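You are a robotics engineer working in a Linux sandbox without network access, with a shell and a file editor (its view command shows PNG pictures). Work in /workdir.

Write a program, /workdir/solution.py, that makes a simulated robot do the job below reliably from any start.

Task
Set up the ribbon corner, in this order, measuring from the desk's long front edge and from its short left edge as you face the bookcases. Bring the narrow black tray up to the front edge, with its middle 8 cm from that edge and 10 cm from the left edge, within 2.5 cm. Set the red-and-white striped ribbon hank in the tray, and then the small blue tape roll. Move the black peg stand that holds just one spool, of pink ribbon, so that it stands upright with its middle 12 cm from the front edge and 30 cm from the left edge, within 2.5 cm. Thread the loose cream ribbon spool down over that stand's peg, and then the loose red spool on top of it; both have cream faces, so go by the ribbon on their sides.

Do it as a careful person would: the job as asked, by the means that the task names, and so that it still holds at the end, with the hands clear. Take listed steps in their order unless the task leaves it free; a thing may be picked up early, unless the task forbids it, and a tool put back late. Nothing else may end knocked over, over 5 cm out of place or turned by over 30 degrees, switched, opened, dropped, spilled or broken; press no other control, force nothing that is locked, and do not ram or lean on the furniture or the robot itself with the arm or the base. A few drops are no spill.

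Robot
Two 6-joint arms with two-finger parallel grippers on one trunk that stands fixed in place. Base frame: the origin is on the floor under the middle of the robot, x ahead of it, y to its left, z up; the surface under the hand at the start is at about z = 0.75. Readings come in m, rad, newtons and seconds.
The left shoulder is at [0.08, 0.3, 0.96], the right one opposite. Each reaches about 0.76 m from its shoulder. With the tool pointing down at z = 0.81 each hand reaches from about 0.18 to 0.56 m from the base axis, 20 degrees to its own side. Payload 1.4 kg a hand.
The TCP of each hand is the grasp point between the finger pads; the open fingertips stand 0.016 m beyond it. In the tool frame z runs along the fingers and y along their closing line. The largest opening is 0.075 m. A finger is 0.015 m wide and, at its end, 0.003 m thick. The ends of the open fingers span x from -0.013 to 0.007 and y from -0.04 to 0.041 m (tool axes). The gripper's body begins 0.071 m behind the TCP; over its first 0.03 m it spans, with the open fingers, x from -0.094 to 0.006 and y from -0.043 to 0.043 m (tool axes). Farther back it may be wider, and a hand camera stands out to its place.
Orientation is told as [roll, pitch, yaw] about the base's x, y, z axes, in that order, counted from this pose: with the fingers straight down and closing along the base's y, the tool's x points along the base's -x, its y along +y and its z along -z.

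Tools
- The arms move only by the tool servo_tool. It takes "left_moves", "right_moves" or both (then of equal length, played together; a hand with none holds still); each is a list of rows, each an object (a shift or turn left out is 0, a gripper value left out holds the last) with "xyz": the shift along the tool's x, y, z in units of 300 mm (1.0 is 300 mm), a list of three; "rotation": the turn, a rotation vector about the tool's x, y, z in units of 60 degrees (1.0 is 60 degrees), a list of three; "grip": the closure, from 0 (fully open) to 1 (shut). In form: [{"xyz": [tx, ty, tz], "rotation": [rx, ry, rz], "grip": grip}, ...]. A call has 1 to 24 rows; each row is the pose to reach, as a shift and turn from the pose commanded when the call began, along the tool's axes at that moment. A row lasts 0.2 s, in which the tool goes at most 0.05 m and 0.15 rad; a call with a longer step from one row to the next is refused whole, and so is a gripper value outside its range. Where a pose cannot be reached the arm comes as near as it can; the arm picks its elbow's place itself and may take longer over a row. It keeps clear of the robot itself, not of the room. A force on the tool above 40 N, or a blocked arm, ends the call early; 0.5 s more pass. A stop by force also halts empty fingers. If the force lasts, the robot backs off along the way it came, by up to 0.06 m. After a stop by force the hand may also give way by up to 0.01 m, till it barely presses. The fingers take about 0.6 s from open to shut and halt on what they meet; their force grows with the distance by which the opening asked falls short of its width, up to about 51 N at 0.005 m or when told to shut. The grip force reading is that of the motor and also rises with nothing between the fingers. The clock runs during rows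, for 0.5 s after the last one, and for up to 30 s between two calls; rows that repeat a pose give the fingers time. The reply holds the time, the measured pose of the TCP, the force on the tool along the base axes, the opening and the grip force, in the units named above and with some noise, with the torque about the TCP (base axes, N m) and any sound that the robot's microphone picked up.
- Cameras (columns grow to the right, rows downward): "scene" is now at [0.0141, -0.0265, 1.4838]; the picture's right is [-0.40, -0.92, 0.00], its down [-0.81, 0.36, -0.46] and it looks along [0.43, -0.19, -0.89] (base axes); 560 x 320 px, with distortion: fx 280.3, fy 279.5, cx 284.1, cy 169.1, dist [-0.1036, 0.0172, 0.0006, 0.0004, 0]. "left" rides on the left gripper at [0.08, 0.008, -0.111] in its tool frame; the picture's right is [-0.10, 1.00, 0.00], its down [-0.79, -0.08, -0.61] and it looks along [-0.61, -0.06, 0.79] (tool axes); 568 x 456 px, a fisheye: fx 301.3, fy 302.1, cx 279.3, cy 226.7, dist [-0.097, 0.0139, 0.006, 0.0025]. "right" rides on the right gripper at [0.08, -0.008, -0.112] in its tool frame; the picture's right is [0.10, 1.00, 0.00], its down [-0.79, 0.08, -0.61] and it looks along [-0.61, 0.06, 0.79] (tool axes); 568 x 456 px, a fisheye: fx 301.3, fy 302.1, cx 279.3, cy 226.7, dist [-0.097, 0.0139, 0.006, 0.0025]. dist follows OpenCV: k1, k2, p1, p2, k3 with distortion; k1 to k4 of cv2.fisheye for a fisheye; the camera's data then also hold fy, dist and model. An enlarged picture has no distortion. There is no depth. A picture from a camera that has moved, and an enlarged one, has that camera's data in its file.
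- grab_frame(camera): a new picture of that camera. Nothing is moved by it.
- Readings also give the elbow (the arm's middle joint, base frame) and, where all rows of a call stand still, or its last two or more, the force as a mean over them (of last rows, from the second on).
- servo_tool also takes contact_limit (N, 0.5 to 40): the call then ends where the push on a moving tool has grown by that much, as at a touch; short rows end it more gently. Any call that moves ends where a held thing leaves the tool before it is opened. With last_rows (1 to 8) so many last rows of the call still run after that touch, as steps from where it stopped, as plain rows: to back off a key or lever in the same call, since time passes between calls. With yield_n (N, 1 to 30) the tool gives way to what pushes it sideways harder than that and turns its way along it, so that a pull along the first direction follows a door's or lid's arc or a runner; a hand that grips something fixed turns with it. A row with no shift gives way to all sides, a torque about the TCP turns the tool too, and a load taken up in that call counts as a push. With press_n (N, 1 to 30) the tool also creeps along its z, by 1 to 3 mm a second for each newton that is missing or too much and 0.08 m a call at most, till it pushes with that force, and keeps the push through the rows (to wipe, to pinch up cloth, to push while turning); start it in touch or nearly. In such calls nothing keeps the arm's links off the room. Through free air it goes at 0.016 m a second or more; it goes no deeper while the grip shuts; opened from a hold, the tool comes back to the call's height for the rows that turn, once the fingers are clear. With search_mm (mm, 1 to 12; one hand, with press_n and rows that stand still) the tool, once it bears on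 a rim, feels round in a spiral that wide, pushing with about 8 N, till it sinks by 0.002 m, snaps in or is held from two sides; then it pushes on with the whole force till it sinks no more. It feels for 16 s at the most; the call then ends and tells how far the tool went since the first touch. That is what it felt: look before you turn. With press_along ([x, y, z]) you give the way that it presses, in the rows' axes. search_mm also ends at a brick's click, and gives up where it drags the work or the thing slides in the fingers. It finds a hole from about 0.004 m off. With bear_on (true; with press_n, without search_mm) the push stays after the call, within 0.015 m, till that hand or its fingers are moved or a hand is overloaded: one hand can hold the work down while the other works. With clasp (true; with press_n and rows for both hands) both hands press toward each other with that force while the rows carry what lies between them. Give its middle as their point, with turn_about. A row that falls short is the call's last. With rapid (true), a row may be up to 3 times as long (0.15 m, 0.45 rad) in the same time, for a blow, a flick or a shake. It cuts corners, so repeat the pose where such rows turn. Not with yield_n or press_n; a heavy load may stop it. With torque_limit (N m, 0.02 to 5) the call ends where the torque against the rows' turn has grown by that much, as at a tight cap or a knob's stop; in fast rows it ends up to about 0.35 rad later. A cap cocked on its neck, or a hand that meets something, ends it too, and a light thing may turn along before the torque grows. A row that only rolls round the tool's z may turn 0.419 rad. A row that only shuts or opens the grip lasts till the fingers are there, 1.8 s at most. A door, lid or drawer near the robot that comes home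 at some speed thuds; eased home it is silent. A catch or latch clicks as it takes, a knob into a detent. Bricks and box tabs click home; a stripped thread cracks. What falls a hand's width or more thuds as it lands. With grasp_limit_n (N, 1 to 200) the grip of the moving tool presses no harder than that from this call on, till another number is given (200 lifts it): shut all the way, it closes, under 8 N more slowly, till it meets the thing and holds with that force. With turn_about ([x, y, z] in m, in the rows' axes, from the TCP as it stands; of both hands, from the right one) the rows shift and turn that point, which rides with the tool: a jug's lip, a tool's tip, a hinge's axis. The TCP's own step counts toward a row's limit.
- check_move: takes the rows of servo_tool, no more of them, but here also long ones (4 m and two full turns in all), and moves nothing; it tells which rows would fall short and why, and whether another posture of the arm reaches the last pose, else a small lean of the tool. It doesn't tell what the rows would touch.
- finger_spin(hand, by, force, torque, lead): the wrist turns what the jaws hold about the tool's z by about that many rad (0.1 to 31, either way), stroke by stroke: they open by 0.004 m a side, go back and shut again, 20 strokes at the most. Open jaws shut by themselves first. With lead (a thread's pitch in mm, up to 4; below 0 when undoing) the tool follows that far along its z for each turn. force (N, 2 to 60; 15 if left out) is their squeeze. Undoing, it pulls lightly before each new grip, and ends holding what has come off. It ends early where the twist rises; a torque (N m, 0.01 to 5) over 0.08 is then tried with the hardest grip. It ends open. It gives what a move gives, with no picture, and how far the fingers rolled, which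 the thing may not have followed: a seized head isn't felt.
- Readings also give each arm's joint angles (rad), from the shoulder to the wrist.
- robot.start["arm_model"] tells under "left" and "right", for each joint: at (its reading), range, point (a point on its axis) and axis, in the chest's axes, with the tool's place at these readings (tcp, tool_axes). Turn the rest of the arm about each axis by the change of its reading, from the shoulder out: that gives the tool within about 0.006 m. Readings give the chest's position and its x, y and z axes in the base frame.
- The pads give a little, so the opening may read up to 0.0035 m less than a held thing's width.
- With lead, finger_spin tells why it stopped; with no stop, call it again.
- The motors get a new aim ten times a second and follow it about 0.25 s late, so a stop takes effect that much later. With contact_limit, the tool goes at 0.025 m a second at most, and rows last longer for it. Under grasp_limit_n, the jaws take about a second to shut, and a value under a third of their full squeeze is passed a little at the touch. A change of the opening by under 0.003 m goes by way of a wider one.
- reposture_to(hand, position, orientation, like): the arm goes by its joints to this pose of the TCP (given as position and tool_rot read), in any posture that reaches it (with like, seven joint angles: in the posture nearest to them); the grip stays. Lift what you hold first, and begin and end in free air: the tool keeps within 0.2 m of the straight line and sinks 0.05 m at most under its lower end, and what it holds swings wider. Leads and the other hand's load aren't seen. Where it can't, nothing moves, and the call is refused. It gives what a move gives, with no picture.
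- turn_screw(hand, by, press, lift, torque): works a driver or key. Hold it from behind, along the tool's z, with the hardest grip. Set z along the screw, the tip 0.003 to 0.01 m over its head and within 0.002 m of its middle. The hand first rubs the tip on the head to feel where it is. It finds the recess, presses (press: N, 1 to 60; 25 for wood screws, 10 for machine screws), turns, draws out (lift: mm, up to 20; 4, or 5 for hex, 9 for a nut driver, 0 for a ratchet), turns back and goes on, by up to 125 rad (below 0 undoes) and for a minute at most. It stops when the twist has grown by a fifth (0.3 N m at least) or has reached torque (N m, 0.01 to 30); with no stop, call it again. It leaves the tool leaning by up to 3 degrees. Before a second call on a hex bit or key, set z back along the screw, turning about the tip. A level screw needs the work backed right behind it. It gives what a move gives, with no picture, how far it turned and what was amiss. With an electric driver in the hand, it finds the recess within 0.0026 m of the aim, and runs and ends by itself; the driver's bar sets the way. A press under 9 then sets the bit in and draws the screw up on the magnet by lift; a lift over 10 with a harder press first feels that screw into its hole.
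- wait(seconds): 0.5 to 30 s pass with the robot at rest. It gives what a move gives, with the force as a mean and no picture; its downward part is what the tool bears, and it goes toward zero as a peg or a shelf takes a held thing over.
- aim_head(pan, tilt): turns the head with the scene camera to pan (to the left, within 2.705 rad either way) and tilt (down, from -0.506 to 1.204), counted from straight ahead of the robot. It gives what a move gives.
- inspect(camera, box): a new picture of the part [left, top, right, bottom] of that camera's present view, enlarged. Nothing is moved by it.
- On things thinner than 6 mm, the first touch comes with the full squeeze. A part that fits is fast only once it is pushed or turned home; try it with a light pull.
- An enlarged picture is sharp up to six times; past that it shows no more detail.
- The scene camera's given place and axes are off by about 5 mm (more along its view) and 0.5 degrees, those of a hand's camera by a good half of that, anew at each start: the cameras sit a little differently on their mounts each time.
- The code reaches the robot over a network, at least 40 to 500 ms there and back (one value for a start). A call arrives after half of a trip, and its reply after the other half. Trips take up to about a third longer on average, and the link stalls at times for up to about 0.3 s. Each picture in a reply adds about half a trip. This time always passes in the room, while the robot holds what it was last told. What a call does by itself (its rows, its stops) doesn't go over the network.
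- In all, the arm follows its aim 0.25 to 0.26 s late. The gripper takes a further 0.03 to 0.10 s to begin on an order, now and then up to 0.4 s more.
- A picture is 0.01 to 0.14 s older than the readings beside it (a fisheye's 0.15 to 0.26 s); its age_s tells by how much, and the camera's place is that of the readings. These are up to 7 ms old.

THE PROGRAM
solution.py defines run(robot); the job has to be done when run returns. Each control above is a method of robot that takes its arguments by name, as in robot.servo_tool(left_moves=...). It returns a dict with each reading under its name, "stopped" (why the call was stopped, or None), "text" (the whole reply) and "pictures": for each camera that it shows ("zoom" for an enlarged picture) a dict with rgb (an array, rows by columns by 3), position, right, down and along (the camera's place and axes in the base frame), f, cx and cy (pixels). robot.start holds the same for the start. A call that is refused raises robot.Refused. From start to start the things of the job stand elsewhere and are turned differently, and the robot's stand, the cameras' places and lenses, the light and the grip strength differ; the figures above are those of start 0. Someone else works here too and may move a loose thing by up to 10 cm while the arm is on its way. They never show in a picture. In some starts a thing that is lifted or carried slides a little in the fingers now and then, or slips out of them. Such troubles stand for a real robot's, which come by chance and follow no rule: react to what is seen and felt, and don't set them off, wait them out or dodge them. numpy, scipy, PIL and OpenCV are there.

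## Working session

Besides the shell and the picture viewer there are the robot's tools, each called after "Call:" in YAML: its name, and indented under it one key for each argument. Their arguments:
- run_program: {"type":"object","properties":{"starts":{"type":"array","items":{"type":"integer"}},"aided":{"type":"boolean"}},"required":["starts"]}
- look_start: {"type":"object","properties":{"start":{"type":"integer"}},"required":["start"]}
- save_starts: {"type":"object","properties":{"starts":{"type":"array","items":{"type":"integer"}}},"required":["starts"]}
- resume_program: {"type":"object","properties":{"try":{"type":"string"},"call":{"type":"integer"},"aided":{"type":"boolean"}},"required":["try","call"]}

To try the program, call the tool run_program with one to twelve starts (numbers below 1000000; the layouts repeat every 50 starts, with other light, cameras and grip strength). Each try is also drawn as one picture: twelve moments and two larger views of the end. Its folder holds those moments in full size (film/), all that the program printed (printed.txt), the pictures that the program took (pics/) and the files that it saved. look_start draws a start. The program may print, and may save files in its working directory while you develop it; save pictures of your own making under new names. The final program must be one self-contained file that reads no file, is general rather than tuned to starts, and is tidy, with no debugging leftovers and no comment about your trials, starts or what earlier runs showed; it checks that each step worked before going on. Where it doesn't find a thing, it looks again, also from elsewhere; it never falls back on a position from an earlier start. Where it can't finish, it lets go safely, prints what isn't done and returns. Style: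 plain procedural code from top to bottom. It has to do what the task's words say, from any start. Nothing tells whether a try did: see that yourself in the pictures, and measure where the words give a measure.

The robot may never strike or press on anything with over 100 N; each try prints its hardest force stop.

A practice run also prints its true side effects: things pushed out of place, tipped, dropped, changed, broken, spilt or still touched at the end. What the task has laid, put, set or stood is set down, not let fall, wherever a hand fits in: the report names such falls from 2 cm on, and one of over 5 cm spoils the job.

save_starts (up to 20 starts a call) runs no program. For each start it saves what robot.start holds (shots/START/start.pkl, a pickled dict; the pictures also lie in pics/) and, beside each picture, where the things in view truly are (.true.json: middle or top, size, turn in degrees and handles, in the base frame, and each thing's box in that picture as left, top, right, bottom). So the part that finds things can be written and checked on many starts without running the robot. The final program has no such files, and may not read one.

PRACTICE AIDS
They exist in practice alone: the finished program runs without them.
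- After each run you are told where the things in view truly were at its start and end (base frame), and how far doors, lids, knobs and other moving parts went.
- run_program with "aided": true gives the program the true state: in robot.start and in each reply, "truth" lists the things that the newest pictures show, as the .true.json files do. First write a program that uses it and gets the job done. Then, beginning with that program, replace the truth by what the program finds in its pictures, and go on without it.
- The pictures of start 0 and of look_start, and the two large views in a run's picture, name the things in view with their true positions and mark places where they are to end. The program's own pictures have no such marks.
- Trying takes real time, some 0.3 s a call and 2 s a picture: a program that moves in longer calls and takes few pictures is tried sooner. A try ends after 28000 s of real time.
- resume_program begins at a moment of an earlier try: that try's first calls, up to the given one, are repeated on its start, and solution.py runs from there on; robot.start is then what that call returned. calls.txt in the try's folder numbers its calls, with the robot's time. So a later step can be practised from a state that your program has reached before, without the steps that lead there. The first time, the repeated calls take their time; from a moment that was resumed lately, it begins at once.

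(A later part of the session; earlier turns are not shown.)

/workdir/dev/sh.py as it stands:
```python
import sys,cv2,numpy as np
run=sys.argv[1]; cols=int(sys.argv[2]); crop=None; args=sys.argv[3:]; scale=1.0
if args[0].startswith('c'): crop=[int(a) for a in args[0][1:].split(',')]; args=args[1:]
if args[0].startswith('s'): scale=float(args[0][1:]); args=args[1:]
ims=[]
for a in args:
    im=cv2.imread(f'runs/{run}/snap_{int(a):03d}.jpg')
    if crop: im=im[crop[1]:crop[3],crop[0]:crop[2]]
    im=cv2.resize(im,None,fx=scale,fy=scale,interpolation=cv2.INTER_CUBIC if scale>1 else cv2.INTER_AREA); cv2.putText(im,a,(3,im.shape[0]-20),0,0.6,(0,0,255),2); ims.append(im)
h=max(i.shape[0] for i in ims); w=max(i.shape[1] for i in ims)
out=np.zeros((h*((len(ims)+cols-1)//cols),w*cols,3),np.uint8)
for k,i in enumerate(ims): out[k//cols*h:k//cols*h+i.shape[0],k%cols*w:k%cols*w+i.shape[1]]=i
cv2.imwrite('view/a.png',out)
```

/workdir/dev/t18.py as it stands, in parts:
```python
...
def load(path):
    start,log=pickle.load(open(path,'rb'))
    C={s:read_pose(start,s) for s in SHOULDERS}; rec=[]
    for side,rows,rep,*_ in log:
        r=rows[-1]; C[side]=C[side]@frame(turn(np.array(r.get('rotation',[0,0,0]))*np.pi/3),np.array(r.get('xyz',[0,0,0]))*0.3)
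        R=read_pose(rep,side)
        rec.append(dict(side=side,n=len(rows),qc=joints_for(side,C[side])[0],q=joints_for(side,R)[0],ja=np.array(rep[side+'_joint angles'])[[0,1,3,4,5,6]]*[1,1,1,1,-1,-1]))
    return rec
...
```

```bash
cd /workdir; cat dev/p7_plan.py dev/p8_task.py
```

```text
# ---------------------------------------------------------------- choosing a grip

def grip_at(spot, yaw, pitch):
    """The tool with its fingertips round a spot, their lowest corner at the spot's height."""
    pose = hand_pose(np.zeros(3), yaw, pitch)
    tips = apply(pose, [[x, 0, 0.016] for x in (0.007 * np.clip(pitch / 0.5, -1, 1), -0.007, 0.007)])
    return shifted(pose, spot - np.array([*tips[0, :2], tips[:, 2].min()]))


def grips_for(name):
    """Ways to hold a thing: the tool's pose in its frame, the width held, the opening before, a cost."""
    kind = kind_of(name)
    low = 0.003 - REST_HEIGHT[kind]
    forward = np.radians([0, 15, 28, 38, 45, 50])
    around = np.radians(np.arange(0, 360, 15))
    along, across = (0.0, np.pi), (np.pi / 2, -np.pi / 2)
    if kind == "tray":
        end = TRAY_SIZE[1] / 2 - TRAY_WALL / 2
        ways = [([0, 0, low], across, forward[:3], TRAY_SIZE[0], WIDE_OPEN, 0.0)]
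        ways += [([x, y, low + TRAY_FLOOR], along, forward, TRAY_WALL, 0.026, 0.6 + 20 * abs(x))
                 for x in (-0.01, 0.0, 0.01) for y in (-end, end)]
    elif kind == "hank":
        ways = [([0, 0, low], along, forward, HANK_SIZE[1], 0.046, 0.0), ([0, 0, low], across, forward, HANK_SIZE[0], 0.066, 0.5)]
    elif kind == "roll":
        ways = [([0, 0, low], around, forward, 2 * ROLL_RADIUS, 0.054, 0.0)]
    elif kind == "spool":
        ways = [([0, 0, low], around, [-0.35, -0.28, *forward[:5]], 2 * SPOOL_RADIUS, WIDE_OPEN, 0.0)]
    else:
        ways = [([0, 0, STAND_HEIGHT - 0.035], around, forward[1:], 2 * PEG_RADIUS, 0.04, 0.0)]
    return [{"tool": grip_at(spot, yaw, pitch), "width": width, "opening": opening, "cost": cost + max(pitch, 0) ** 2}
            for spot, yaws, pitches, width, opening, cost in ways for yaw in yaws for pitch in pitches]


def posture_cost(cell, side, tool, opening, touched, rise=0.025):
    """How awkward a pose is for an arm; infinite where it is out of reach or something is in the way."""
    room = min(as_read(side, cell[side]["errors"], shifted(tool, UP * z))[1] for z in (0.0, rise))
    if room < 0:
        return np.inf
    fingers = np.vstack(finger_parts(opening))
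    body = apply(tool, np.vstack(HAND_PARTS[side] + [fingers[fingers[:, 2] < -0.04]]))
    gap = min(room_around(cell, apply(tool, fingers), touched), room_around(cell, body, touched[:1]),
              room_around(cell, body[:-np.sum(fingers[:, 2] < -0.04)], touched[:1]), body[:, 2].min() - DESK_Z - 0.003)
    if gap < 0.004:
        return np.inf
    return 3 * max(0, 1 - room / 0.035) ** 2 + 4 * max(0, 1 - gap / 0.022) ** 2


def plan_transfer(cell, name, goals, suits=None, support=None, rise=0.025):
    """The best hand, grip and goal for moving a thing in one go, or None; goals are (pose, cost)."""
    thing = cell["things"][name]
    picks = [(grip["cost"] + posture_cost(cell, side, thing @ grip["tool"], grip["opening"], [name]), side, grip)
             for side in SHOULDERS for grip in grips_for(name)]
    best_cost, best, known = np.inf, None, {}
    for pick_cost, side, grip in sorted(picks, key=lambda pick: pick[0]):
        if pick_cost >= best_cost:
            break
        for goal, goal_cost in goals:
            tool = goal @ grip["tool"]
            if pick_cost + goal_cost >= best_cost or (suits and not suits(side, tool, grip["width"])):
                continue
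            key = (side, *np.round(tool[:3].ravel(), 4))
            if key not in known:
                known[key] = posture_cost(cell, side, tool, min(grip["width"] + 0.01, WIDE_OPEN), [name, support], rise)
            twist = abs(hand_numbers(tool)[3] - hand_numbers(thing @ grip["tool"])[3])
            cost = pick_cost + goal_cost + known[key] + 0.1 * twist
            if cost < best_cost:
                best_cost, best = cost, dict(grip, name=name, side=side, goal=goal, cost=cost)
    note(f" plan {name}: cost {best_cost:.2f} " + ("" if best is None else f"{best['side']} pick {np.round(hand_numbers(thing @ best['tool']), 3)} place {np.round(hand_numbers(best['goal'] @ best['tool']), 3)} width {best['width']}"))  #DEV
    return best


def turned_goals(name, pose, cost=0.0):
    """A goal in all the turns that come to the same for this thing."""
    yaws = (0, 180) if name in ("tray", "hank") else np.arange(0, 360, 15)
    return [(pose @ upright(np.zeros(3), yaw), cost) for yaw in np.radians(yaws)]


def goal_pose(cell, name):
    return cell["desk"] @ upright([*GOALS[name], REST_HEIGHT[name]])


def free_spots(cell, name):
    """Handy places on the desk to set a thing aside, clear of the other things and of their goals."""
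    outline = np.vstack(thing_parts(name))
    carried = [name, *riders_on(cell, name)]
    spots = []
    for x, y in product(np.arange(0.07, 0.33, 0.03), np.arange(-0.53, -0.05, 0.03)):
        pose = cell["desk"] @ upright([x, y, REST_HEIGHT[kind_of(name)]])
        points = apply(pose, outline)
        gaps = [distance_to(placed, goal_pose(cell, placed), points) for placed in GOALS if placed != name]
        gap = min(*gaps, room_around(cell, points, carried), -apply(inverse(cell["desk"]), points)[:, 1].max())
        shift = norm(pose[:2, 3] - cell["things"][name][:2, 3])
        if gap > 0.02:
            spots.append((pose, 30 * max(0, 0.06 - gap) + 2 * shift + 8 * abs(pose[0, 3] - 0.43)))
    spots = sorted(spots, key=lambda spot: spot[1])[:8]
    yaws = (0, 30, -30, 60, -60) if name in ("tray", "hank") else (0,)
    return [goal for (pose, cost), yaw in product(spots, np.radians(yaws))
            for goal in turned_goals(name, pose @ upright(np.zeros(3), yaw), cost + 2 * abs(yaw))]


# ---------------------------------------------------------------- taking and setting down

def find_again(cell, side, name):
    """Looks whether a thing still lies about where it was."""
    before = cell["things"][name]
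    if name not in look(cell, side) and name not in look(cell, side):
        raise Setback(f"the {name} is not where it was")
    after = cell["things"][name]
    if norm(after[:3, 3] - before[:3, 3]) > 0.03 or abs(yaw_of(after @ inverse(before))) > 0.3:
        raise Setback(f"the {name} has been moved")


def check_hold(cell, plan):
    opening = opening_of(cell, plan["side"])
    if not max(plan["width"] - 0.006, 0.0004) < opening < plan["width"] + 0.005:
        raise Setback(f"the {plan['name']} is not well between the fingers")


def pick_up(cell, plan):
    name, side, things = plan["name"], plan["side"], cell["things"]
    depth = max(part[:, 2].max() for part in thing_parts(name)) - apply(plan["tool"], finger_parts(0)[0])[:, 2].min()

    def over_thing(height):
        return shifted(things[name] @ plan["tool"], UP * height)

    def miss(height):
        return (inverse(tool_pose(cell, side)) @ over_thing(height))[:3, 3]

    travel(cell, side, over_thing(depth + 0.04))
    find_again(cell, side, name)
    move_to(cell, side, over_thing(depth + 0.015), 0.015)
    find_again(cell, side, name)
    set_opening(cell, side, plan["opening"])
    for _ in range(8):
        settle(cell, side, over_thing(depth + 0.005), 0.0012)
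        find_again(cell, side, name)
        note(f"  over rim: miss {np.round(miss(depth + 0.005) * 1e3, 1)}")  #DEV
        if abs(miss(depth + 0.005)[1]) > (plan["opening"] - plan["width"]) / 6 or norm(miss(depth + 0.005)) > 0.004:
            continue
        if lower(cell, side, over_thing(depth - 0.005)) and lower(cell, side, over_thing(0.001)):
            settle(cell, side, over_thing(0.0), 0.002, 2)
            look(cell, side)  #DEV
            seen = name in look(cell, side, name)
            note(f"  at grip: seen={seen} miss {np.round(miss(0.0) * 1e3, 1)}")  #DEV
            if seen and norm(miss(0.0)) < 0.005:
                break
        move_to(cell, side, shifted(tool_pose(cell, side), UP * depth), 0.015)
    else:
        raise Setback(f"the fingers do not get round the {name}")
    set_opening(cell, side, 0.0)
    note(f"  shut: {opening_of(cell, side)} force {cell['reply'][side + '_gripper_force']}")  #DEV
    check_hold(cell, plan)
    tool = tool_pose(cell, side)
    in_hand = inverse(tool) @ things[name]
    centring = upright([0, inverse(plan["tool"])[1, 3] - in_hand[1, 3], 0]) @ inverse(tool)
    cell[side]["load"] = {carried: centring @ things[carried] for carried in [name, *riders_on(cell, name)]}
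    cell[side]["taken from"] = tool
    move_to(cell, side, shifted(tool, UP * 0.02), 0.01)
    check_hold(cell, plan)
    look_at_load(cell, side)


def release(cell, side, gap):
    cell[side]["load"] = {}
    set_opening(cell, side, opening_of(cell, side) + gap)


def withdraw(cell, side, height=0.035):
    move_to(cell, side, shifted(tool_pose(cell, side), UP * height), 0.01)
    set_opening(cell, side, WIDE_OPEN)


def set_down(cell, plan):
    """Sets the load on the desk."""
    name, side = plan["name"], plan["side"]

    def over_goal(height):
        return shifted(plan["goal"] @ inverse(cell[side]["load"][name]), UP * height)

    travel(cell, side, over_goal(0.02))
    check_hold(cell, plan)
    look(cell, side)
    look_at_load(cell, side)
    settle(cell, side, over_goal(0.007), 0.002, 3)
    look(cell, side)
    settle(cell, side, over_goal(0.0), 0.002, 2)
    check_hold(cell, plan)
    riders = {rider: inverse(cell["things"][name]) @ cell["things"][rider] for rider in list(cell[side]["load"])[1:]}
    release(cell, side, 0.016)
    record(cell, name, cell["things"][name])
    cell["things"].update({rider: cell["things"][name] @ pose for rider, pose in riders.items()})
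    withdraw(cell, side, 0.05 if name == "stand" else 0.03)


def set_in_tray(cell, plan):
    """Lines the load up over its compartment by the hand's camera and lowers it in."""
    name, side, things = plan["name"], plan["side"], cell["things"]
    in_tray = inverse(things["tray"]) @ plan["goal"]
    rim = TRAY_SIZE[2] - TRAY_FLOOR

    def over_goal(height):
        return shifted(things["tray"] @ in_tray @ inverse(cell[side]["load"][name]), UP * height)

    def measure():
        check_hold(cell, plan)
        if "tray" not in look(cell, side) and "tray" not in look(cell, side):
            raise Setback("the tray is not where it was")
        offset = (inverse(things["tray"]) @ things[name] - in_tray)[:3, 3]
        note(f"  over compartment: {np.round(offset * 1e3, 1)}")  #DEV
        return offset

    travel(cell, side, over_goal(rim + 0.018))
    look_at_load(cell, side)
    measure()
    for _ in range(3):
        for _ in range(4):
            settle(cell, side, over_goal(rim + 0.003), 0.0006)
            if norm(measure()[:2]) < 0.0009:
                break
        if lower(cell, side, over_goal(rim - 0.005)):
            lower(cell, side, over_goal(0.002))
        if measure()[2] < 0.6 * rim:
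            release(cell, side, 0.005)
            record(cell, name, things[name])
            look(cell, side); look(cell, side, name)  #DEV
            withdraw(cell, side)
            look(cell, side)
            look(cell, side, name)  #DEV
            return
    raise Setback(f"the {name} does not go into the tray")


def compartments(cell, name):
    tray = cell["things"]["tray"]
    pitch = (TRAY_SIZE[1] / 2 - TRAY_WALL + TRAY_DIVIDER) / 2
    poses = [tray @ upright([0, y, TRAY_FLOOR + REST_HEIGHT[name] - REST_HEIGHT["tray"]]) for y in (-pitch, 0, pitch)]
    taken = [cell["things"][rider] for rider in riders_on(cell, "tray") if rider != name]
    return [goal for pose in poses if all(norm((pose - rider)[:2, 3]) > 0.035 for rider in taken)
            for goal in turned_goals(name, pose)]


def fits_compartment(cell, tool, width):
    """Whether the fingers find room beside what they hold."""
    closing = np.abs(tool[:3, 1] @ cell["things"]["tray"][:3, :2])
    return np.all(closing * (width + 0.009) + closing[::-1] * 0.016 < [0.05, 0.0405])


# ---------------------------------------------------------------- threading a spool

def seat_pose(cell, name):
    below = sum(rider != name for rider in riders_on(cell, "stand"))
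    return shifted(cell["things"]["stand"], UP * (STACK_BASE + (below + 0.5) * SPOOL_HEIGHT))


def clears_peg(side, tool, width):
    """Whether the gripper leans away from the peg, and out of both cameras' way."""
    lean = -tool[:2, 2]
    return tool[2, 0] > 0.25 and unit(lean)[1] * np.sign(SHOULDERS[side][1]) > 0.7


def watch_peg(cell, side):
    """Brings a hand's camera to where it sees the peg from the side."""
    tip = apply(cell["things"]["stand"], UP * STAND_HEIGHT)
    ahead = tip - cell["scene lens"]["position"]
    square_on = np.arctan2(ahead[1], ahead[0]) - np.sign(SHOULDERS[side][1]) * np.pi / 2
    options = []
    for swing, distance in product(np.radians([0, -12, 12, -25, 25]), (0.27, 0.29)):
        pose = hand_pose(np.zeros(3), square_on + swing, np.radians(45))
        eye = tip + distance * (turn(UP * (square_on + swing)) @ [-1, 0, 0.42])
        pose = shifted(pose, eye - apply(pose, cell[side]["lens"]["position"]))
        options.append((posture_cost(cell, side, pose, WIDE_OPEN, [], 0.0) + abs(swing), pose))
    cost, pose = min(options, key=lambda option: option[0])
    if cost == np.inf:
        raise Setback("the peg cannot be watched from the side")
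    travel(cell, side, pose)
    find_again(cell, side, "stand")


def sight_peg(cell, camera, name, track):
    """Fits the stand and the held spool in one camera's picture; the track holds both as last seen there."""
    things = cell["things"]
    stand = track.get("stand", things["stand"])
    spool = track.get("bias", stand @ inverse(things["stand"])) @ things[name]
    view = take_picture(cell, camera, np.vstack([apply(stand, ring(0.045, 0.0)), apply(stand, ring(0.045, STAND_HEIGHT + 0.055))]))
    reach = 0.006 if "bias" in track else 0.02
    spool, spool_share, _ = match(view, "spool", [spool], reach, {})
    snap(view, "spool", spool, f"spool {spool_share:.2f}")  #DEV
    hide(view, [apply(spool, part) for part in thing_parts(name)]
         + [apply(stand @ inverse(things["stand"]) @ things[rider], thing_parts(rider)[0])
            for rider in riders_on(cell, "stand") if rider != name])
    stand = match(view, "stand", [stand], reach, {}, tilt=0.03, height=0.01)[0]
    peg, peg_share, _ = fit(view, peg_edges, stand, 0.002, 0.02, 0.0005, 0.0005)
    snap(view, "stand", peg, f"peg {peg_share:.2f}", peg_edges)  #DEV
    if spool_share < GOOD_SHARE["spool"] or peg_share < 0.5:
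        track.clear()
        return None
    track.update(stand=stand, bias=spool @ inverse(things[name]))
    mouth = apply(spool, -UP * SPOOL_HEIGHT / 2)
    across = unit(np.cross(peg[:3, 2], mouth - view["position"]))
    on_stand = apply(inverse(stand), mouth)
    note(f"   {camera}: across {1e3 * across @ (mouth - peg[:3, 3]):.2f} on stand {np.round(on_stand * 1e3, 1)} tilt {np.round(np.degrees(turn_vector(turn_onto(spool[:3, 2], stand[:3, 2]))), 1)} stand {np.round(stand[:3, 3], 4)}")  #DEV
    return across[:2], across @ (mouth - peg[:3, 3]), on_stand[2], turn_vector(turn_onto(spool[:3, 2], stand[:3, 2]))


def measure_spool(cell, plan, tracks):
    """How far the spool's hole is off the peg's axis, how high its underside is, and the turn that levels it."""
    for _ in range(3):
        check_hold(cell, plan)
        sights = [sight_peg(cell, camera, plan["name"], track) for camera, track in tracks.items()]
        if all(sight is not None for sight in sights):
            directions, gaps, heights, turns = zip(*sights)
            offset = np.append(np.linalg.solve(directions, gaps), 0.0)
            note(f"  spool offset {np.round(offset * 1e3, 2)} height {heights[0]:.4f} force {cell['reply'][plan['side'] + '_wrist_force']}")  #DEV
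            return offset, heights[0], turns[0]
        look_at_load(cell, plan["side"])
    raise Setback("the spool and the peg are not both in sight")


def thread(cell, plan):
    """Lines the held spool up with the peg as two cameras see them, and lowers it to its seat."""
    name, side, things = plan["name"], plan["side"], cell["things"]
    seat = seat_pose(cell, name)[2, 3] - SPOOL_HEIGHT / 2 - DESK_Z
    on_stand = inverse(things["stand"]) @ plan["goal"]
    tracks = {other(side): {}, "scene": {}}

    def steer(state, height, tolerance, tries=6):
        offset, now, levelling = state
        mouth = apply(things[name], -UP * SPOOL_HEIGHT / 2)
        rotation = turn(levelling * (norm(levelling) > 0.03))
        change = frame(rotation, mouth - rotation @ mouth - offset + UP * (height - now))
        settle(cell, side, change @ tool_pose(cell, side), tolerance, tries)
        return measure_spool(cell, plan, tracks)

    find_again(cell, other(side), "stand")
    above = shifted(things["stand"] @ on_stand, UP * (STAND_HEIGHT - seat + 0.022))
    travel(cell, side, above @ inverse(cell[side]["load"][name]))
    state = measure_spool(cell, plan, tracks)
    for _ in range(5):
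        state = steer(state, STAND_HEIGHT + 0.006, 0.0007)
        for _ in range(5):
            state = steer(state, STAND_HEIGHT + 0.002, 0.0004)
            if norm(state[0]) < 0.0007:
                break
        state = steer(state, STAND_HEIGHT - 0.005, 0.001, 2)
        if state[1] < STAND_HEIGHT - 0.0025 and norm(state[0]) < 0.002:
            break
    else:
        raise Setback(f"the {name} does not go onto the peg")
    for height in np.linspace(STAND_HEIGHT - 0.018, seat, 4):
        state = steer(state, height, 0.001, 3)
        if state[1] > height + 0.008:
            raise Setback(f"the {name} sticks on the peg")
    release(cell, side, 0.02)
    things[name] = seat_pose(cell, name)
    tool = tool_pose(cell, side)
    move_to(cell, side, shifted(tool, -0.05 * tool[:3, 2]), 0.008)
    move_to(cell, side, shifted(tool, -0.12 * tool[:3, 2]), 0.02)


# ---------------------------------------------------------------- the job

def is_done(cell, name):
    things = cell["things"]
    if name not in things:
        return False
    if name in GOALS:
        return norm((things[name] - goal_pose(cell, name))[:2, 3]) < 0.012
    return name in riders_on(cell, "tray") if name in ("hank", "roll") else is_threaded(things, name)


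def set_aside(cell, name):
    plan = plan_transfer(cell, name, free_spots(cell, name))
    if plan:
        pick_up(cell, plan)
        set_down(cell, plan)
    return plan is not None


def do_step(cell, name):
    """Brings a thing to its place, or does what has to be done before that can be."""
    things = cell["things"]
    if name not in things:
        raise Setback(f"the {name} was not found")
    loose = [thing for thing in things if thing != name and not is_done(cell, thing)]
    if name in GOALS:
        outline = apply(goal_pose(cell, name), np.vstack(thing_parts(name)))
        for thing in loose:
            if distance_to(thing, things[thing], outline) < 0.007 and set_aside(cell, thing):
                return
        plan, finish = plan_transfer(cell, name, turned_goals(name, goal_pose(cell, name))), set_down
    elif name in ("hank", "roll"):
        plan = plan_transfer(cell, name, compartments(cell, name),
                             lambda side, tool, width: fits_compartment(cell, tool, width), "tray")
        finish = set_in_tray
    else:
        plan = plan_transfer(cell, name, turned_goals(name, seat_pose(cell, name)), clears_peg, None, STAND_HEIGHT - 0.01)
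        finish = thread
    if plan:
        if finish is thread:
            watch_peg(cell, other(plan["side"]))
        pick_up(cell, plan)
        finish(cell, plan)
    elif not set_aside(cell, name):
        neighbours = sorted(loose, key=lambda thing: norm((things[thing] - things[name])[:2, 3]) - 0.1 * (thing == "stand"))
        if not any(set_aside(cell, thing) for thing in neighbours[:2]):
            raise Setback(f"no hand can take the {name}")


def let_go(cell):
    """Puts back what a hand still holds, and lifts both hands clear."""
    for side in SHOULDERS:
        arm = cell[side]
        try:
            if arm["load"] and opening_of(cell, side) > 0.001:
                travel(cell, side, shifted(arm["taken from"], UP * 0.02))
                settle(cell, side, shifted(arm["taken from"], UP * 0.001), 0.002, 2)
        except (Setback, cell["robot"].Refused) as trouble:
            print(f"While putting a thing back: {trouble}")
        try:
            if arm["load"] or opening_of(cell, side) < WIDE_OPEN - 0.003:
                release(cell, side, 0.008)
                withdraw(cell, side)
        except (Setback, cell["robot"].Refused) as trouble:
            print(f"While letting go: {trouble}")


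def new_cell(robot):
    """All that the program knows: the last readings, the desk, the things, and each arm's state."""
    start = robot.start
    cell = {"robot": robot, "reply": start, "desk": None, "parcels": None, "things": {}}
    for side in SHOULDERS:
        reading = read_pose(start, side)
        cell[side] = {"errors": np.zeros(9), "spread": np.diag([0.04] * 6 + [0.008, 0.008, 0.002]) ** 2,
                      "joints": joints_for(side, reading)[0], "lead": np.zeros(6),
                      "mount": np.eye(4), "mount share": 0.6, "has looked": False, "load": {}, "taken from": None,
                      "lens": moved_view(start["pictures"][side], inverse(reading))}
    return cell


def run(robot):
    if "left" not in robot.start.get("pictures", {}): robot.start["pictures"] = {side: robot.grab_frame(camera=side)["pictures"][side] for side in SHOULDERS}  #DEV
    cell = new_cell(robot)
    _DEV["cell"] = cell  #DEV
    for rounds_left in range(ROUNDS, -1, -1):
        try:
            if cell["desk"] is None:
                get_bearings(cell)
            survey(cell)
            to_do = [name for name in NAMES if not is_done(cell, name)]
            if not to_do:
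                print("The ribbon corner is set up.")
                return
            if rounds_left:
                note(f"STEP {to_do[0]}")  #DEV
                do_step(cell, to_do[0])
        except (Setback, robot.Refused) as trouble:
            print(f"Trying again: {trouble}")
            note(f"SETBACK {trouble}")  #DEV
            let_go(cell)
    print("Not done:", ", ".join(name for name in NAMES if not is_done(cell, name)))
```

```bash
cd /workdir; ls runs/017_start0 | head -20; grep -v "snap\|tilt \[\|  = " runs/017_start0/dev_log.txt | head -120; python3 dev/sh.py runs/017_start0 3 16 17 18 19 20 21
```

```text
calls.txt
dev_log.txt
film
film.png
pics
printed.txt
snap_001.jpg
snap_002.jpg
snap_003.jpg
snap_004.jpg
snap_005.jpg
snap_006.jpg
snap_007.jpg
snap_008.jpg
snap_009.jpg
snap_010.jpg
snap_011.jpg
snap_012.jpg
snap_013.jpg
snap_014.jpg
   8.7 desk raw [0.2919 0.1997] -0.004 closer (array([0.2918, 0.1995]), np.float64(-0.009))
   8.7   redness 0.8153310418128967
   8.7   redness -0.024359092116355896
   8.7 STEP tray
   8.7  plan tray: cost 0.00 left pick [ 0.448  0.1    0.769 -1.585 -0.     0.   ] place [ 0.371  0.099  0.769 -1.58  -0.     0.   ] width 0.0557
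   8.7  travel left to [ 0.448  0.1    0.822 -1.585 -0.     0.   ] z=0.921 stops=2 cost=0.35
  22.2    mount [-1.59 -0.95  3.58] share 1.00
  22.2    rel tray [ -4.3 -11.   64.8] zoom=False
  22.2    rel hank [ 59.9 131.5  64.1] zoom=False
  22.2   look left: ['tray', 'hank'] errors [ 1.2  0.4 -0.6  0.6 -0.3  0. ] [ 6.1 -1.8  0.1]
  24.5    rel tray [-2.3 -0.  37.1] zoom=False
  24.5    rel hank [ 65.4 140.   36.1] zoom=False
  24.5   look left: ['tray', 'hank'] errors [ 1.3  0.6 -0.7  0.8 -0.3 -0.1] [ 7.1 -2.   0.1]
  31.6   settle left n=4 miss=[ 0.1  0.6 -0.5] twist=0.1
  31.6    rel tray [ 0.9 -0.2 29.7] zoom=False
  31.6    rel hank [ 69.  139.4  29.4] zoom=False
  31.6   look left: ['tray', 'hank'] errors [ 1.3  0.6 -0.8  0.9 -0.4 -0.1] [ 7.3 -2.2  0.1]
  31.6   over rim: miss [1.1 0.1 0.1]
  34.0   lower left miss=[-0.9  0.2 -1.5] F=[-0.3, 0.2, 1.2]
  35.5   lower left miss=[ 0.5 -0.6  0.6] F=[-2.9, 2.3, 2.0]
  35.5   settle left n=0 miss=[ 0.5 -0.6 -0.4] twist=0.3
  35.5    rel tray [-0.3  0.5 12. ] zoom=False
  35.5    rel hank [ 67.8 139.8  12.2] zoom=False
  35.5   look left: ['tray', 'hank'] errors [ 1.2  0.6 -0.8  1.  -0.4 -0.1] [ 7.6 -2.4  0.1]
  35.5    rel tray [-0.4  0.7 11.5] zoom=True
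  35.5   look left: ['tray'] errors [ 1.2  0.6 -0.7  1.  -0.3 -0.1] [ 7.7 -2.6  0.1]
  35.5   at grip: seen=True miss [-0.2  0.7  0.8]
  38.6   shut: 0.0553 force 33.6
  40.3    in hand tray: [0.1 0.2 0.1] rot [ 0.  -0.1 -0. ] at [-0.4  0.2 11.5]
  40.3  travel left to [ 0.371  0.099  0.79  -1.582 -0.009 -0.001] z=0.790 stops=2 cost=0.08
  44.2    rel stand [-221.9  203.2   37.1] zoom=False
  44.2    rel hank [ 64.2 219.5  35.2] zoom=False
  44.2   look left: ['stand', 'hank'] errors [ 1.   0.5 -0.1  0.9 -0.   0.5] [10.1 -1.2  0.1]
  44.2    in hand tray: [-0.   0.1 -0. ] rot [ 0. -0. -0.] at [-0.4  0.3 11.5]
  47.0   settle left n=1 miss=[-0.8  1.3 -1.4] twist=0.4
  47.0    rel stand [-216.9  201.8   27.9] zoom=False
  47.0    rel hank [ 68.8 218.6  24.7] zoom=False
  47.0   look left: ['stand', 'hank'] errors [ 1.   0.4 -0.1  0.9  0.2  0.5] [10.6 -1.1  0.1]
  49.0   settle left n=1 miss=[ 0.2 -0.6 -0.1] twist=0.2
  53.4  travel left to [ 0.33  0.43  0.92 -0.   -0.    0.  ] z=0.920 stops=2 cost=0.33
  60.4 STEP hank
  60.4  plan hank: cost 0.32 left pick [ 0.589  0.167  0.77  -0.868  0.489  0.   ] place [ 0.368  0.056  0.774 -0.013  0.489  0.   ] width 0.027
  60.4  travel left to [ 0.589  0.167  0.822 -0.868  0.489  0.   ] z=0.921 stops=2 cost=0.37
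  67.1    rel tray [ 120.8 -184.1    7.4] zoom=False
  67.1    rel hank [36.5  6.3 57.5] zoom=False
  67.1   look left: ['tray', 'hank'] errors [-0.2  0.1 -0.3  1.5 -0.   1.8] [14.8  3.6  0. ]
  69.3    rel hank [20.2  5.1 34.9] zoom=False
  69.3   look left: ['hank'] errors [-0.3  0.1 -0.2  1.4 -0.   1.8] [14.7  2.9  0. ]
  80.0   settle left n=6 miss=[-0.9  0.1 -1. ] twist=0.1
  80.0    rel hank [13.  -1.  27.6] zoom=False
  80.0   look left: ['hank'] errors [-0.2  0.1 -0.2  1.4 -0.   1.8] [14.5  3.   0. ]
  80.0   over rim: miss [-0.1 -1.3  0.8]
  82.3   lower left miss=[-1.8  0.1 -2.7] F=[0.7, 0.9, 1.9]
  83.9   lower left miss=[ 2.5 -0.5  2.9] F=[-6.3, 0.9, 0.2]
  85.2   settle left n=1 miss=[-0.8 -0.4 -0.7] twist=0.1
  85.2    rel stand [-172.9 -201.9  111.5] zoom=False
  85.2    rel hank [ 4.7 -1.4 13.8] zoom=False
  85.2   look left: ['stand', 'hank'] errors [-0.1  0.  -0.2  1.4  0.   1.7] [14.3  3.   0.1]
  85.2    rel hank [ 5.4 -1.  12. ] zoom=True
  85.2   look left: ['hank'] errors [-0.2  0.1 -0.2  1.4  0.   1.7] [14.7  2.9 -0. ]
  85.2   at grip: seen=True miss [ 0.5 -1.5  0.5]
  88.8   shut: 0.0241 force 29.7
  90.5    in hand hank: [-0.2 -0.9 -0.2] rot [ 2.5 -0.2  1.3] at [ 5.6 -0.9 11.6]
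  90.5  travel left to [0.369 0.056 0.805 0.016 0.489 0.03 ] z=0.805 stops=2 cost=0.27
  97.5    in hand hank: [ 0.5 -0.  -0.7] rot [-0.2  0.2  0.1] at [ 6.1 -0.9 10.9]
  97.5    rel tray [21.6 39.3 42.1] zoom=False
  97.5    rel stand [-166.6 -191.   148. ] zoom=False
  97.5    rel red spool [  -9.1 -254.7   38.4] zoom=False
  97.5   look left: ['tray', 'stand', 'red spool'] errors [ 0.   0.2 -0.1  1.3  0.7  1.5] [14.2 -0.2 -0.3]
  97.5   over compartment: [ 9.6 20.2 31.1]
 101.9   settle left n=2 miss=[-0.1  0.5  0.5] twist=0.2
 101.9    rel tray [ 5.9 60.6 31.7] zoom=False
 101.9    rel red spool [ -37.  -246.5   45.7] zoom=False
 101.9   look left: ['tray', 'red spool'] errors [-0.2  0.2  0.1  1.3  0.4  1.4] [15.   2.4 -0.4]
 101.9   over compartment: [ 0.1 -0.4 14. ]
 104.1   lower left miss=[-1.2  1.8 -4.5] F=[-1.6, 1.6, 4.8]
 104.1    rel tray [ 5.7 61.  30. ] zoom=False
 104.1    rel red spool [ -35.4 -245.1   44.3] zoom=False
 104.1   look left: ['tray', 'red spool'] errors [-0.1  0.1  0.1  1.4  0.2  1.6] [15.   2.1 -0.1]
 104.1   over compartment: [ 0.3 -0.4 13.2]
 107.4   settle left n=2 miss=[ 0.1 -0.  -0.2] twist=0.3
 107.4    rel tray [ 5.7 60.1 32.6] zoom=False
 107.4    rel red spool [ -36.  -249.    45.4] zoom=False
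 107.4   look left: ['tray', 'red spool'] errors [-0.1  0.1  0.1  1.4 -0.   1.6] [15.1  2.  -0. ]
 107.4   over compartment: [-0.6  0.2 15.4]
 109.6   lower left miss=[-1.   0.9 -5.1] F=[-1.8, 2.3, 5.5]
 109.6    rel tray [ 5.7 60.9 30.7] zoom=False
 109.6    rel red spool [ -31.9 -243.5   40.5] zoom=False
 109.6   look left: ['tray', 'red spool'] errors [ 0.1  0.1 -0.   1.5 -0.   1.8] [14.9  0.7  0.1]
 109.6   over compartment: [ 0.3 -0.3 13.2]
 118.0   settle left n=6 miss=[ 0.4 -0.4  1. ] twist=0.3
 118.0    rel tray [ 5.  59.5 32. ] zoom=False
 118.0    rel red spool [ -33.4 -243.4   38.7] zoom=False
 118.0   look left: ['tray', 'red spool'] errors [ 0.1  0.2  0.   1.6 -0.1  1.8] [15.  -0.3  0.2]
 118.0   over compartment: [-0.6  0.8 13.8]
 124.0   settle left n=4 miss=[ 0.  -0.2  0.2] twist=0.2
 124.0    rel tray [ 6.2 59.7 32.8] zoom=False
 124.0    rel red spool [ -31.9 -243.3   40.7] zoom=False
 124.0   look left: ['tray', 'red spool'] errors [ 0.1  0.2  0.   1.6 -0.1  1.8] [15.  -0.7  0.2]
 124.0   over compartment: [-0.4  0.4 14.9]
 126.1   lower left miss=[ 0.6 -0.2 -5. ] F=[-2.2, 1.1, 5.3]
 126.1    rel tray [ 4.9 60.2 31.2] zoom=False
 126.1    rel red spool [ -31.8 -243.1   39.3] zoom=False
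 126.1   look left: ['tray', 'red spool'] errors [ 0.1  0.2 -0.   1.7 -0.1  1.9] [15.1 -1.2  0.2]
 126.1   over compartment: [-0.3  0.  13.1]
 126.1 SETBACK the hank does not go into the tray
 126.1  travel left to [ 0.59   0.167  0.791 -0.853  0.491  0.003] z=0.806 stops=2 cost=0.33
 134.9   settle left n=1 miss=[-1.2  0.5 -2.2] twist=0.3
 139.4  travel left to [ 0.33  0.43  0.92 -0.   -0.    0.  ] z=0.920 stops=2 cost=0.37
 145.1 STEP hank
 145.1  plan hank: cost 0.33 left pick [ 0.589  0.166  0.77  -0.892  0.489  0.   ] place [ 0.371  0.053  0.774 -0.001  0.489  0.   ] width 0.027
 145.1  travel left to [ 0.589  0.166  0.822 -0.892  0.489  0.   ] z=0.920 stops=2 cost=0.37
 151.6    rel tray [ 101.6 -208.4   16.9] zoom=False
 151.6    rel hank [29.7 -1.3 61.1] zoom=False
 151.6   look left: ['tray', 'hank'] errors [ 0.3  0.1 -0.2  1.7 -0.   1.5] [14.2 -1.3 -0. ]
 153.8    rel hank [18.9 -0.1 36.3] zoom=False
 153.8   look left: ['hank'] errors [ 0.3 -0.  -0.2  1.7 -0.   1.5] [13.9 -1.6 -0.1]
 160.3   settle left n=3 miss=[-1.1 -0.  -0.6] twist=0.1
 160.3    rel hank [14.1 -0.5 27.1] zoom=False
 160.3   look left: ['hank'] errors [ 0.4 -0.  -0.2  1.7 -0.1  1.4] [13.8 -1.7 -0.1][ WARN:0@0.019] global loadsave.cpp:275 findDecoder imread_('runs/runs/017_start0/snap_016.jpg'): can't open/read file: check file path/integrity
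Traceback (most recent call last):
  File "/workdir/dev/sh.py", line 9, in <module>
    im=cv2.resize(im,None,fx=scale,fy=scale,interpolation=cv2.INTER_CUBIC if scale>1 else cv2.INTER_AREA); cv2.putText(im,a,(3,im.shape[0]-20),0,0.6,(0,0,255),2); ims.append(im)
cv2.error: OpenCV(4.12.0) /io/opencv/modules/imgproc/src/resize.cpp:4208: error: (-215:Assertion failed) !ssize.empty() in function 'resize'
```

View /workdir/view/a.png

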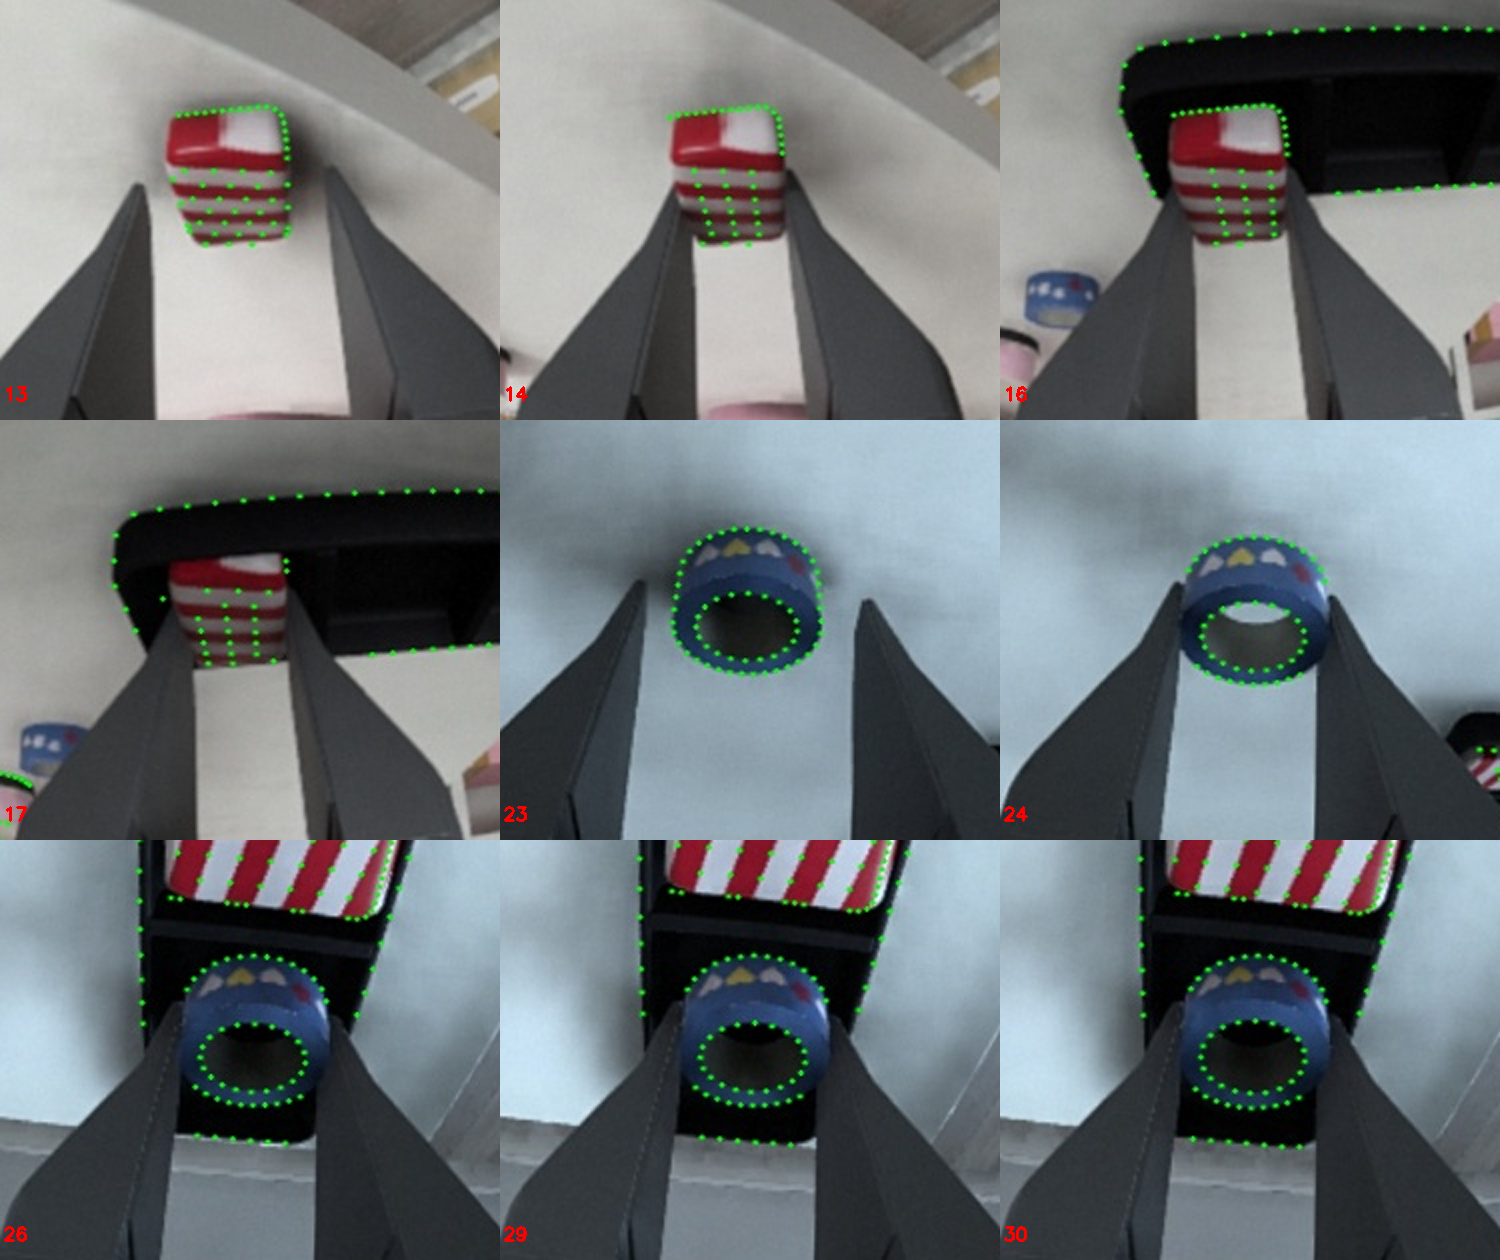

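```bash
cd /workdir; python3 dev/sh.py 017_start0 3 16 17 18 19 20 21
```

```text
(no output)
```

View /workdir/view/a.png

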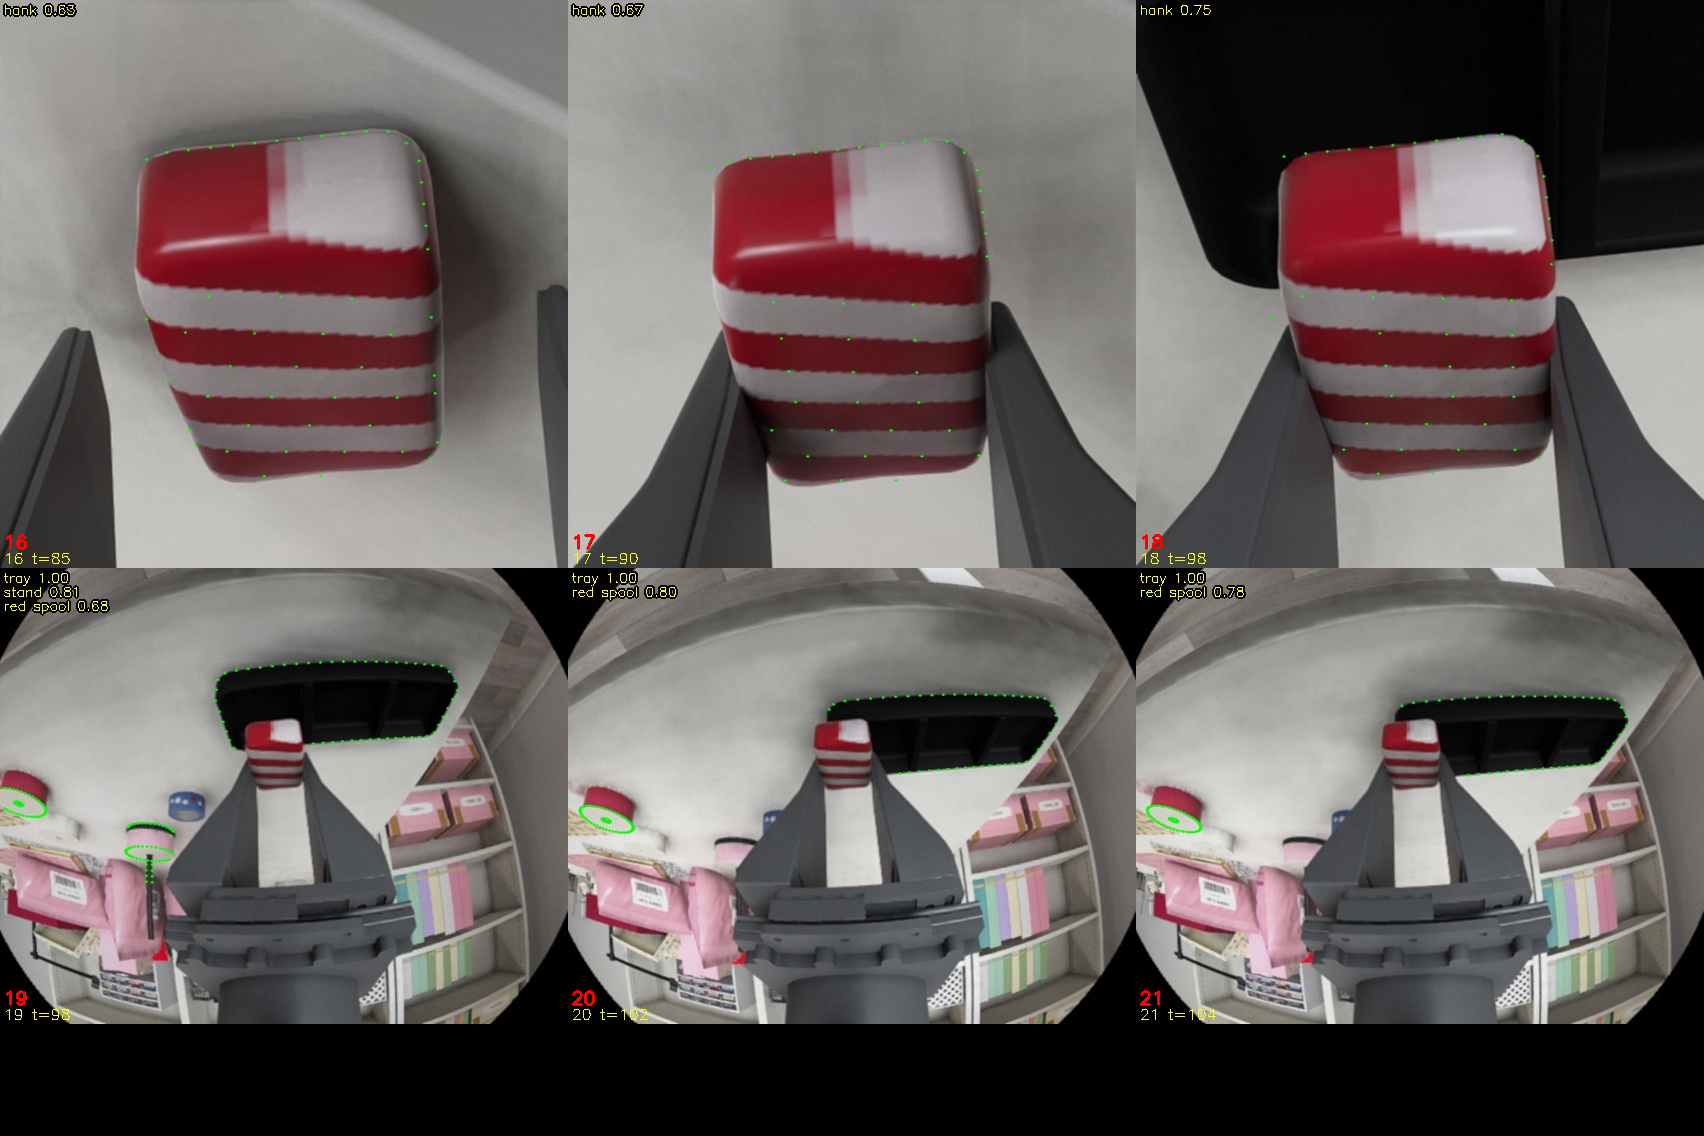

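```bash
cd /workdir; cat dev/tools.py | head -60; ls runs/017_start0/*.pkl | wc -l; python3 - <<'E'
import json,glob
for s in (0,1,2,3):
    f=sorted(glob.glob(f'shots/{s}/pics/*scene.true.json'))[0]
    for t in json.load(open(f)):
        if 'hank' in t.get('name','') or 'tray' in t.get('name',''): print(s,t)
E
```

```text
import pickle, glob, json, time, sys
def draw(view, items, scale=1.0, gamma=1.0):
    im = view['rgb'][...,::-1].copy()
    if gamma != 1: im = (255*(im/255.)**gamma).astype(np.uint8)
    im = cv2.resize(im, None, fx=scale, fy=scale, interpolation=cv2.INTER_CUBIC)
    for shape, pose, *col in items:
        pts, px, n, l = edges_in_view(view, shape, pose)
        for u in px:
            cv2.circle(im, tuple(np.round(((u+0.5)*scale-0.5)*16).astype(int)), 16, col[0] if col else (0,255,0), -1, cv2.LINE_AA, 4)
    return im
def sheet(ims, cols, size=None, name='view/a.png'):
    if size: ims = [cv2.resize(i, (size, int(size*i.shape[0]/i.shape[1])), interpolation=cv2.INTER_AREA) for i in ims]
    h = max(i.shape[0] for i in ims); w = max(i.shape[1] for i in ims)
    out = np.zeros((h*((len(ims)+cols-1)//cols), w*cols, 3), np.uint8)
    for k, i in enumerate(ims): out[k//cols*h:k//cols*h+i.shape[0], k%cols*w:k%cols*w+i.shape[1]] = i
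    cv2.imwrite(name, out)
def label(im, text, y=14):
    cv2.putText(im, text, (3,y), cv2.FONT_HERSHEY_SIMPLEX, 0.5, (0,0,0), 3, cv2.LINE_AA)
    cv2.putText(im, text, (3,y), cv2.FONT_HERSHEY_SIMPLEX, 0.5, (0,255,255), 1, cv2.LINE_AA)
    return im
def load_pic(path):
    d = json.load(open(path.replace('.png','.json')))
    d = {k:(np.array(v) if isinstance(v,list) else v) for k,v in d.items()}
    d['rgb'] = cv2.imread(path)[...,::-1].copy()
    return d
np.set_printoptions(precision=4, suppress=True, linewidth=170)
def world_shape(things, centre):
    items=[]
    for t in things:
        if 'centre' not in t: continue
        c=np.array(t['centre'],float); y=np.radians(t.get('yaw',0))
        if t['name']=='ribbon tray': items.append((tray_edges,upright([*c[:2],0.75825],y)))
        if t['name']=='washi tape roll': items.append((roll_edges,upright([*c[:2],0.7579])))
        if t['name']=='striped ribbon hank': items.append((hank_edges,upright([*c[:2],0.7575],y)))
        if t['name']=='ribbon spool' and c[2]<0.765: items.append((spool_edges,upright([*c[:2],0.7615])))
        if t['name']=='tall ribbon stand': items.append((stand_edges,upright([*c[:2],0.75])))
    def shape(eye):
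        out=[]
        for s,p in items:
            p=shifted(p,-centre); r=s(apply(inverse(p),eye)).copy()
            r[:,:3]=apply(p,r[:,:3]); r[:,3:6]=r[:,3:6]@p[:3,:3].T; r[:,6:9]=r[:,6:9]@p[:3,:3].T
            out.append(r)
        return np.vstack(out)
    return shape,items
def fk_chain(m,q):
    Tm=np.eye(4); pts=[]; axs=[]
    for i in range(7):
        a=np.array(m['axis'][i]); p=np.array(m['point'][i])+[0,0,0.96]
        pts.append(apply(Tm,p)); axs.append(Tm[:3,:3]@a)
        Rr=turn(a*(q[i]-m['at'][i])); Tm=Tm@frame(Rr,p-Rr@p)
    return np.array(pts),np.array(axs),Tm@frame(np.array(m['tool_axes']).T,np.array(m['tcp'])+[0,0,0.96])

def plot(series, w=700, h=170, title='', xs=None, dots=False):
    im=np.full((h,w,3),255,np.uint8); series=[np.asarray(s,float) for s in series]
    lo=min(np.nanmin(s) for s in series); hi=max(np.nanmax(s) for s in series); hi+=1e-9
    cols=[(200,0,0),(0,0,200),(0,150,0),(150,0,150),(0,120,150),(0,0,0)]
    Y=lambda v:int(h-8-(v-lo)/(hi-lo)*(h-22))
    if lo<0<hi: cv2.line(im,(0,Y(0)),(w,Y(0)),(200,200,200),1)
    for k,s in enumerate(series):
        x=np.arange(len(s)) if xs is None else np.asarray(xs[k],float)
18Traceback (most recent call last):
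  File "<stdin>", line 5, in <module>
AttributeError: 'str' object has no attribute 'get'
```

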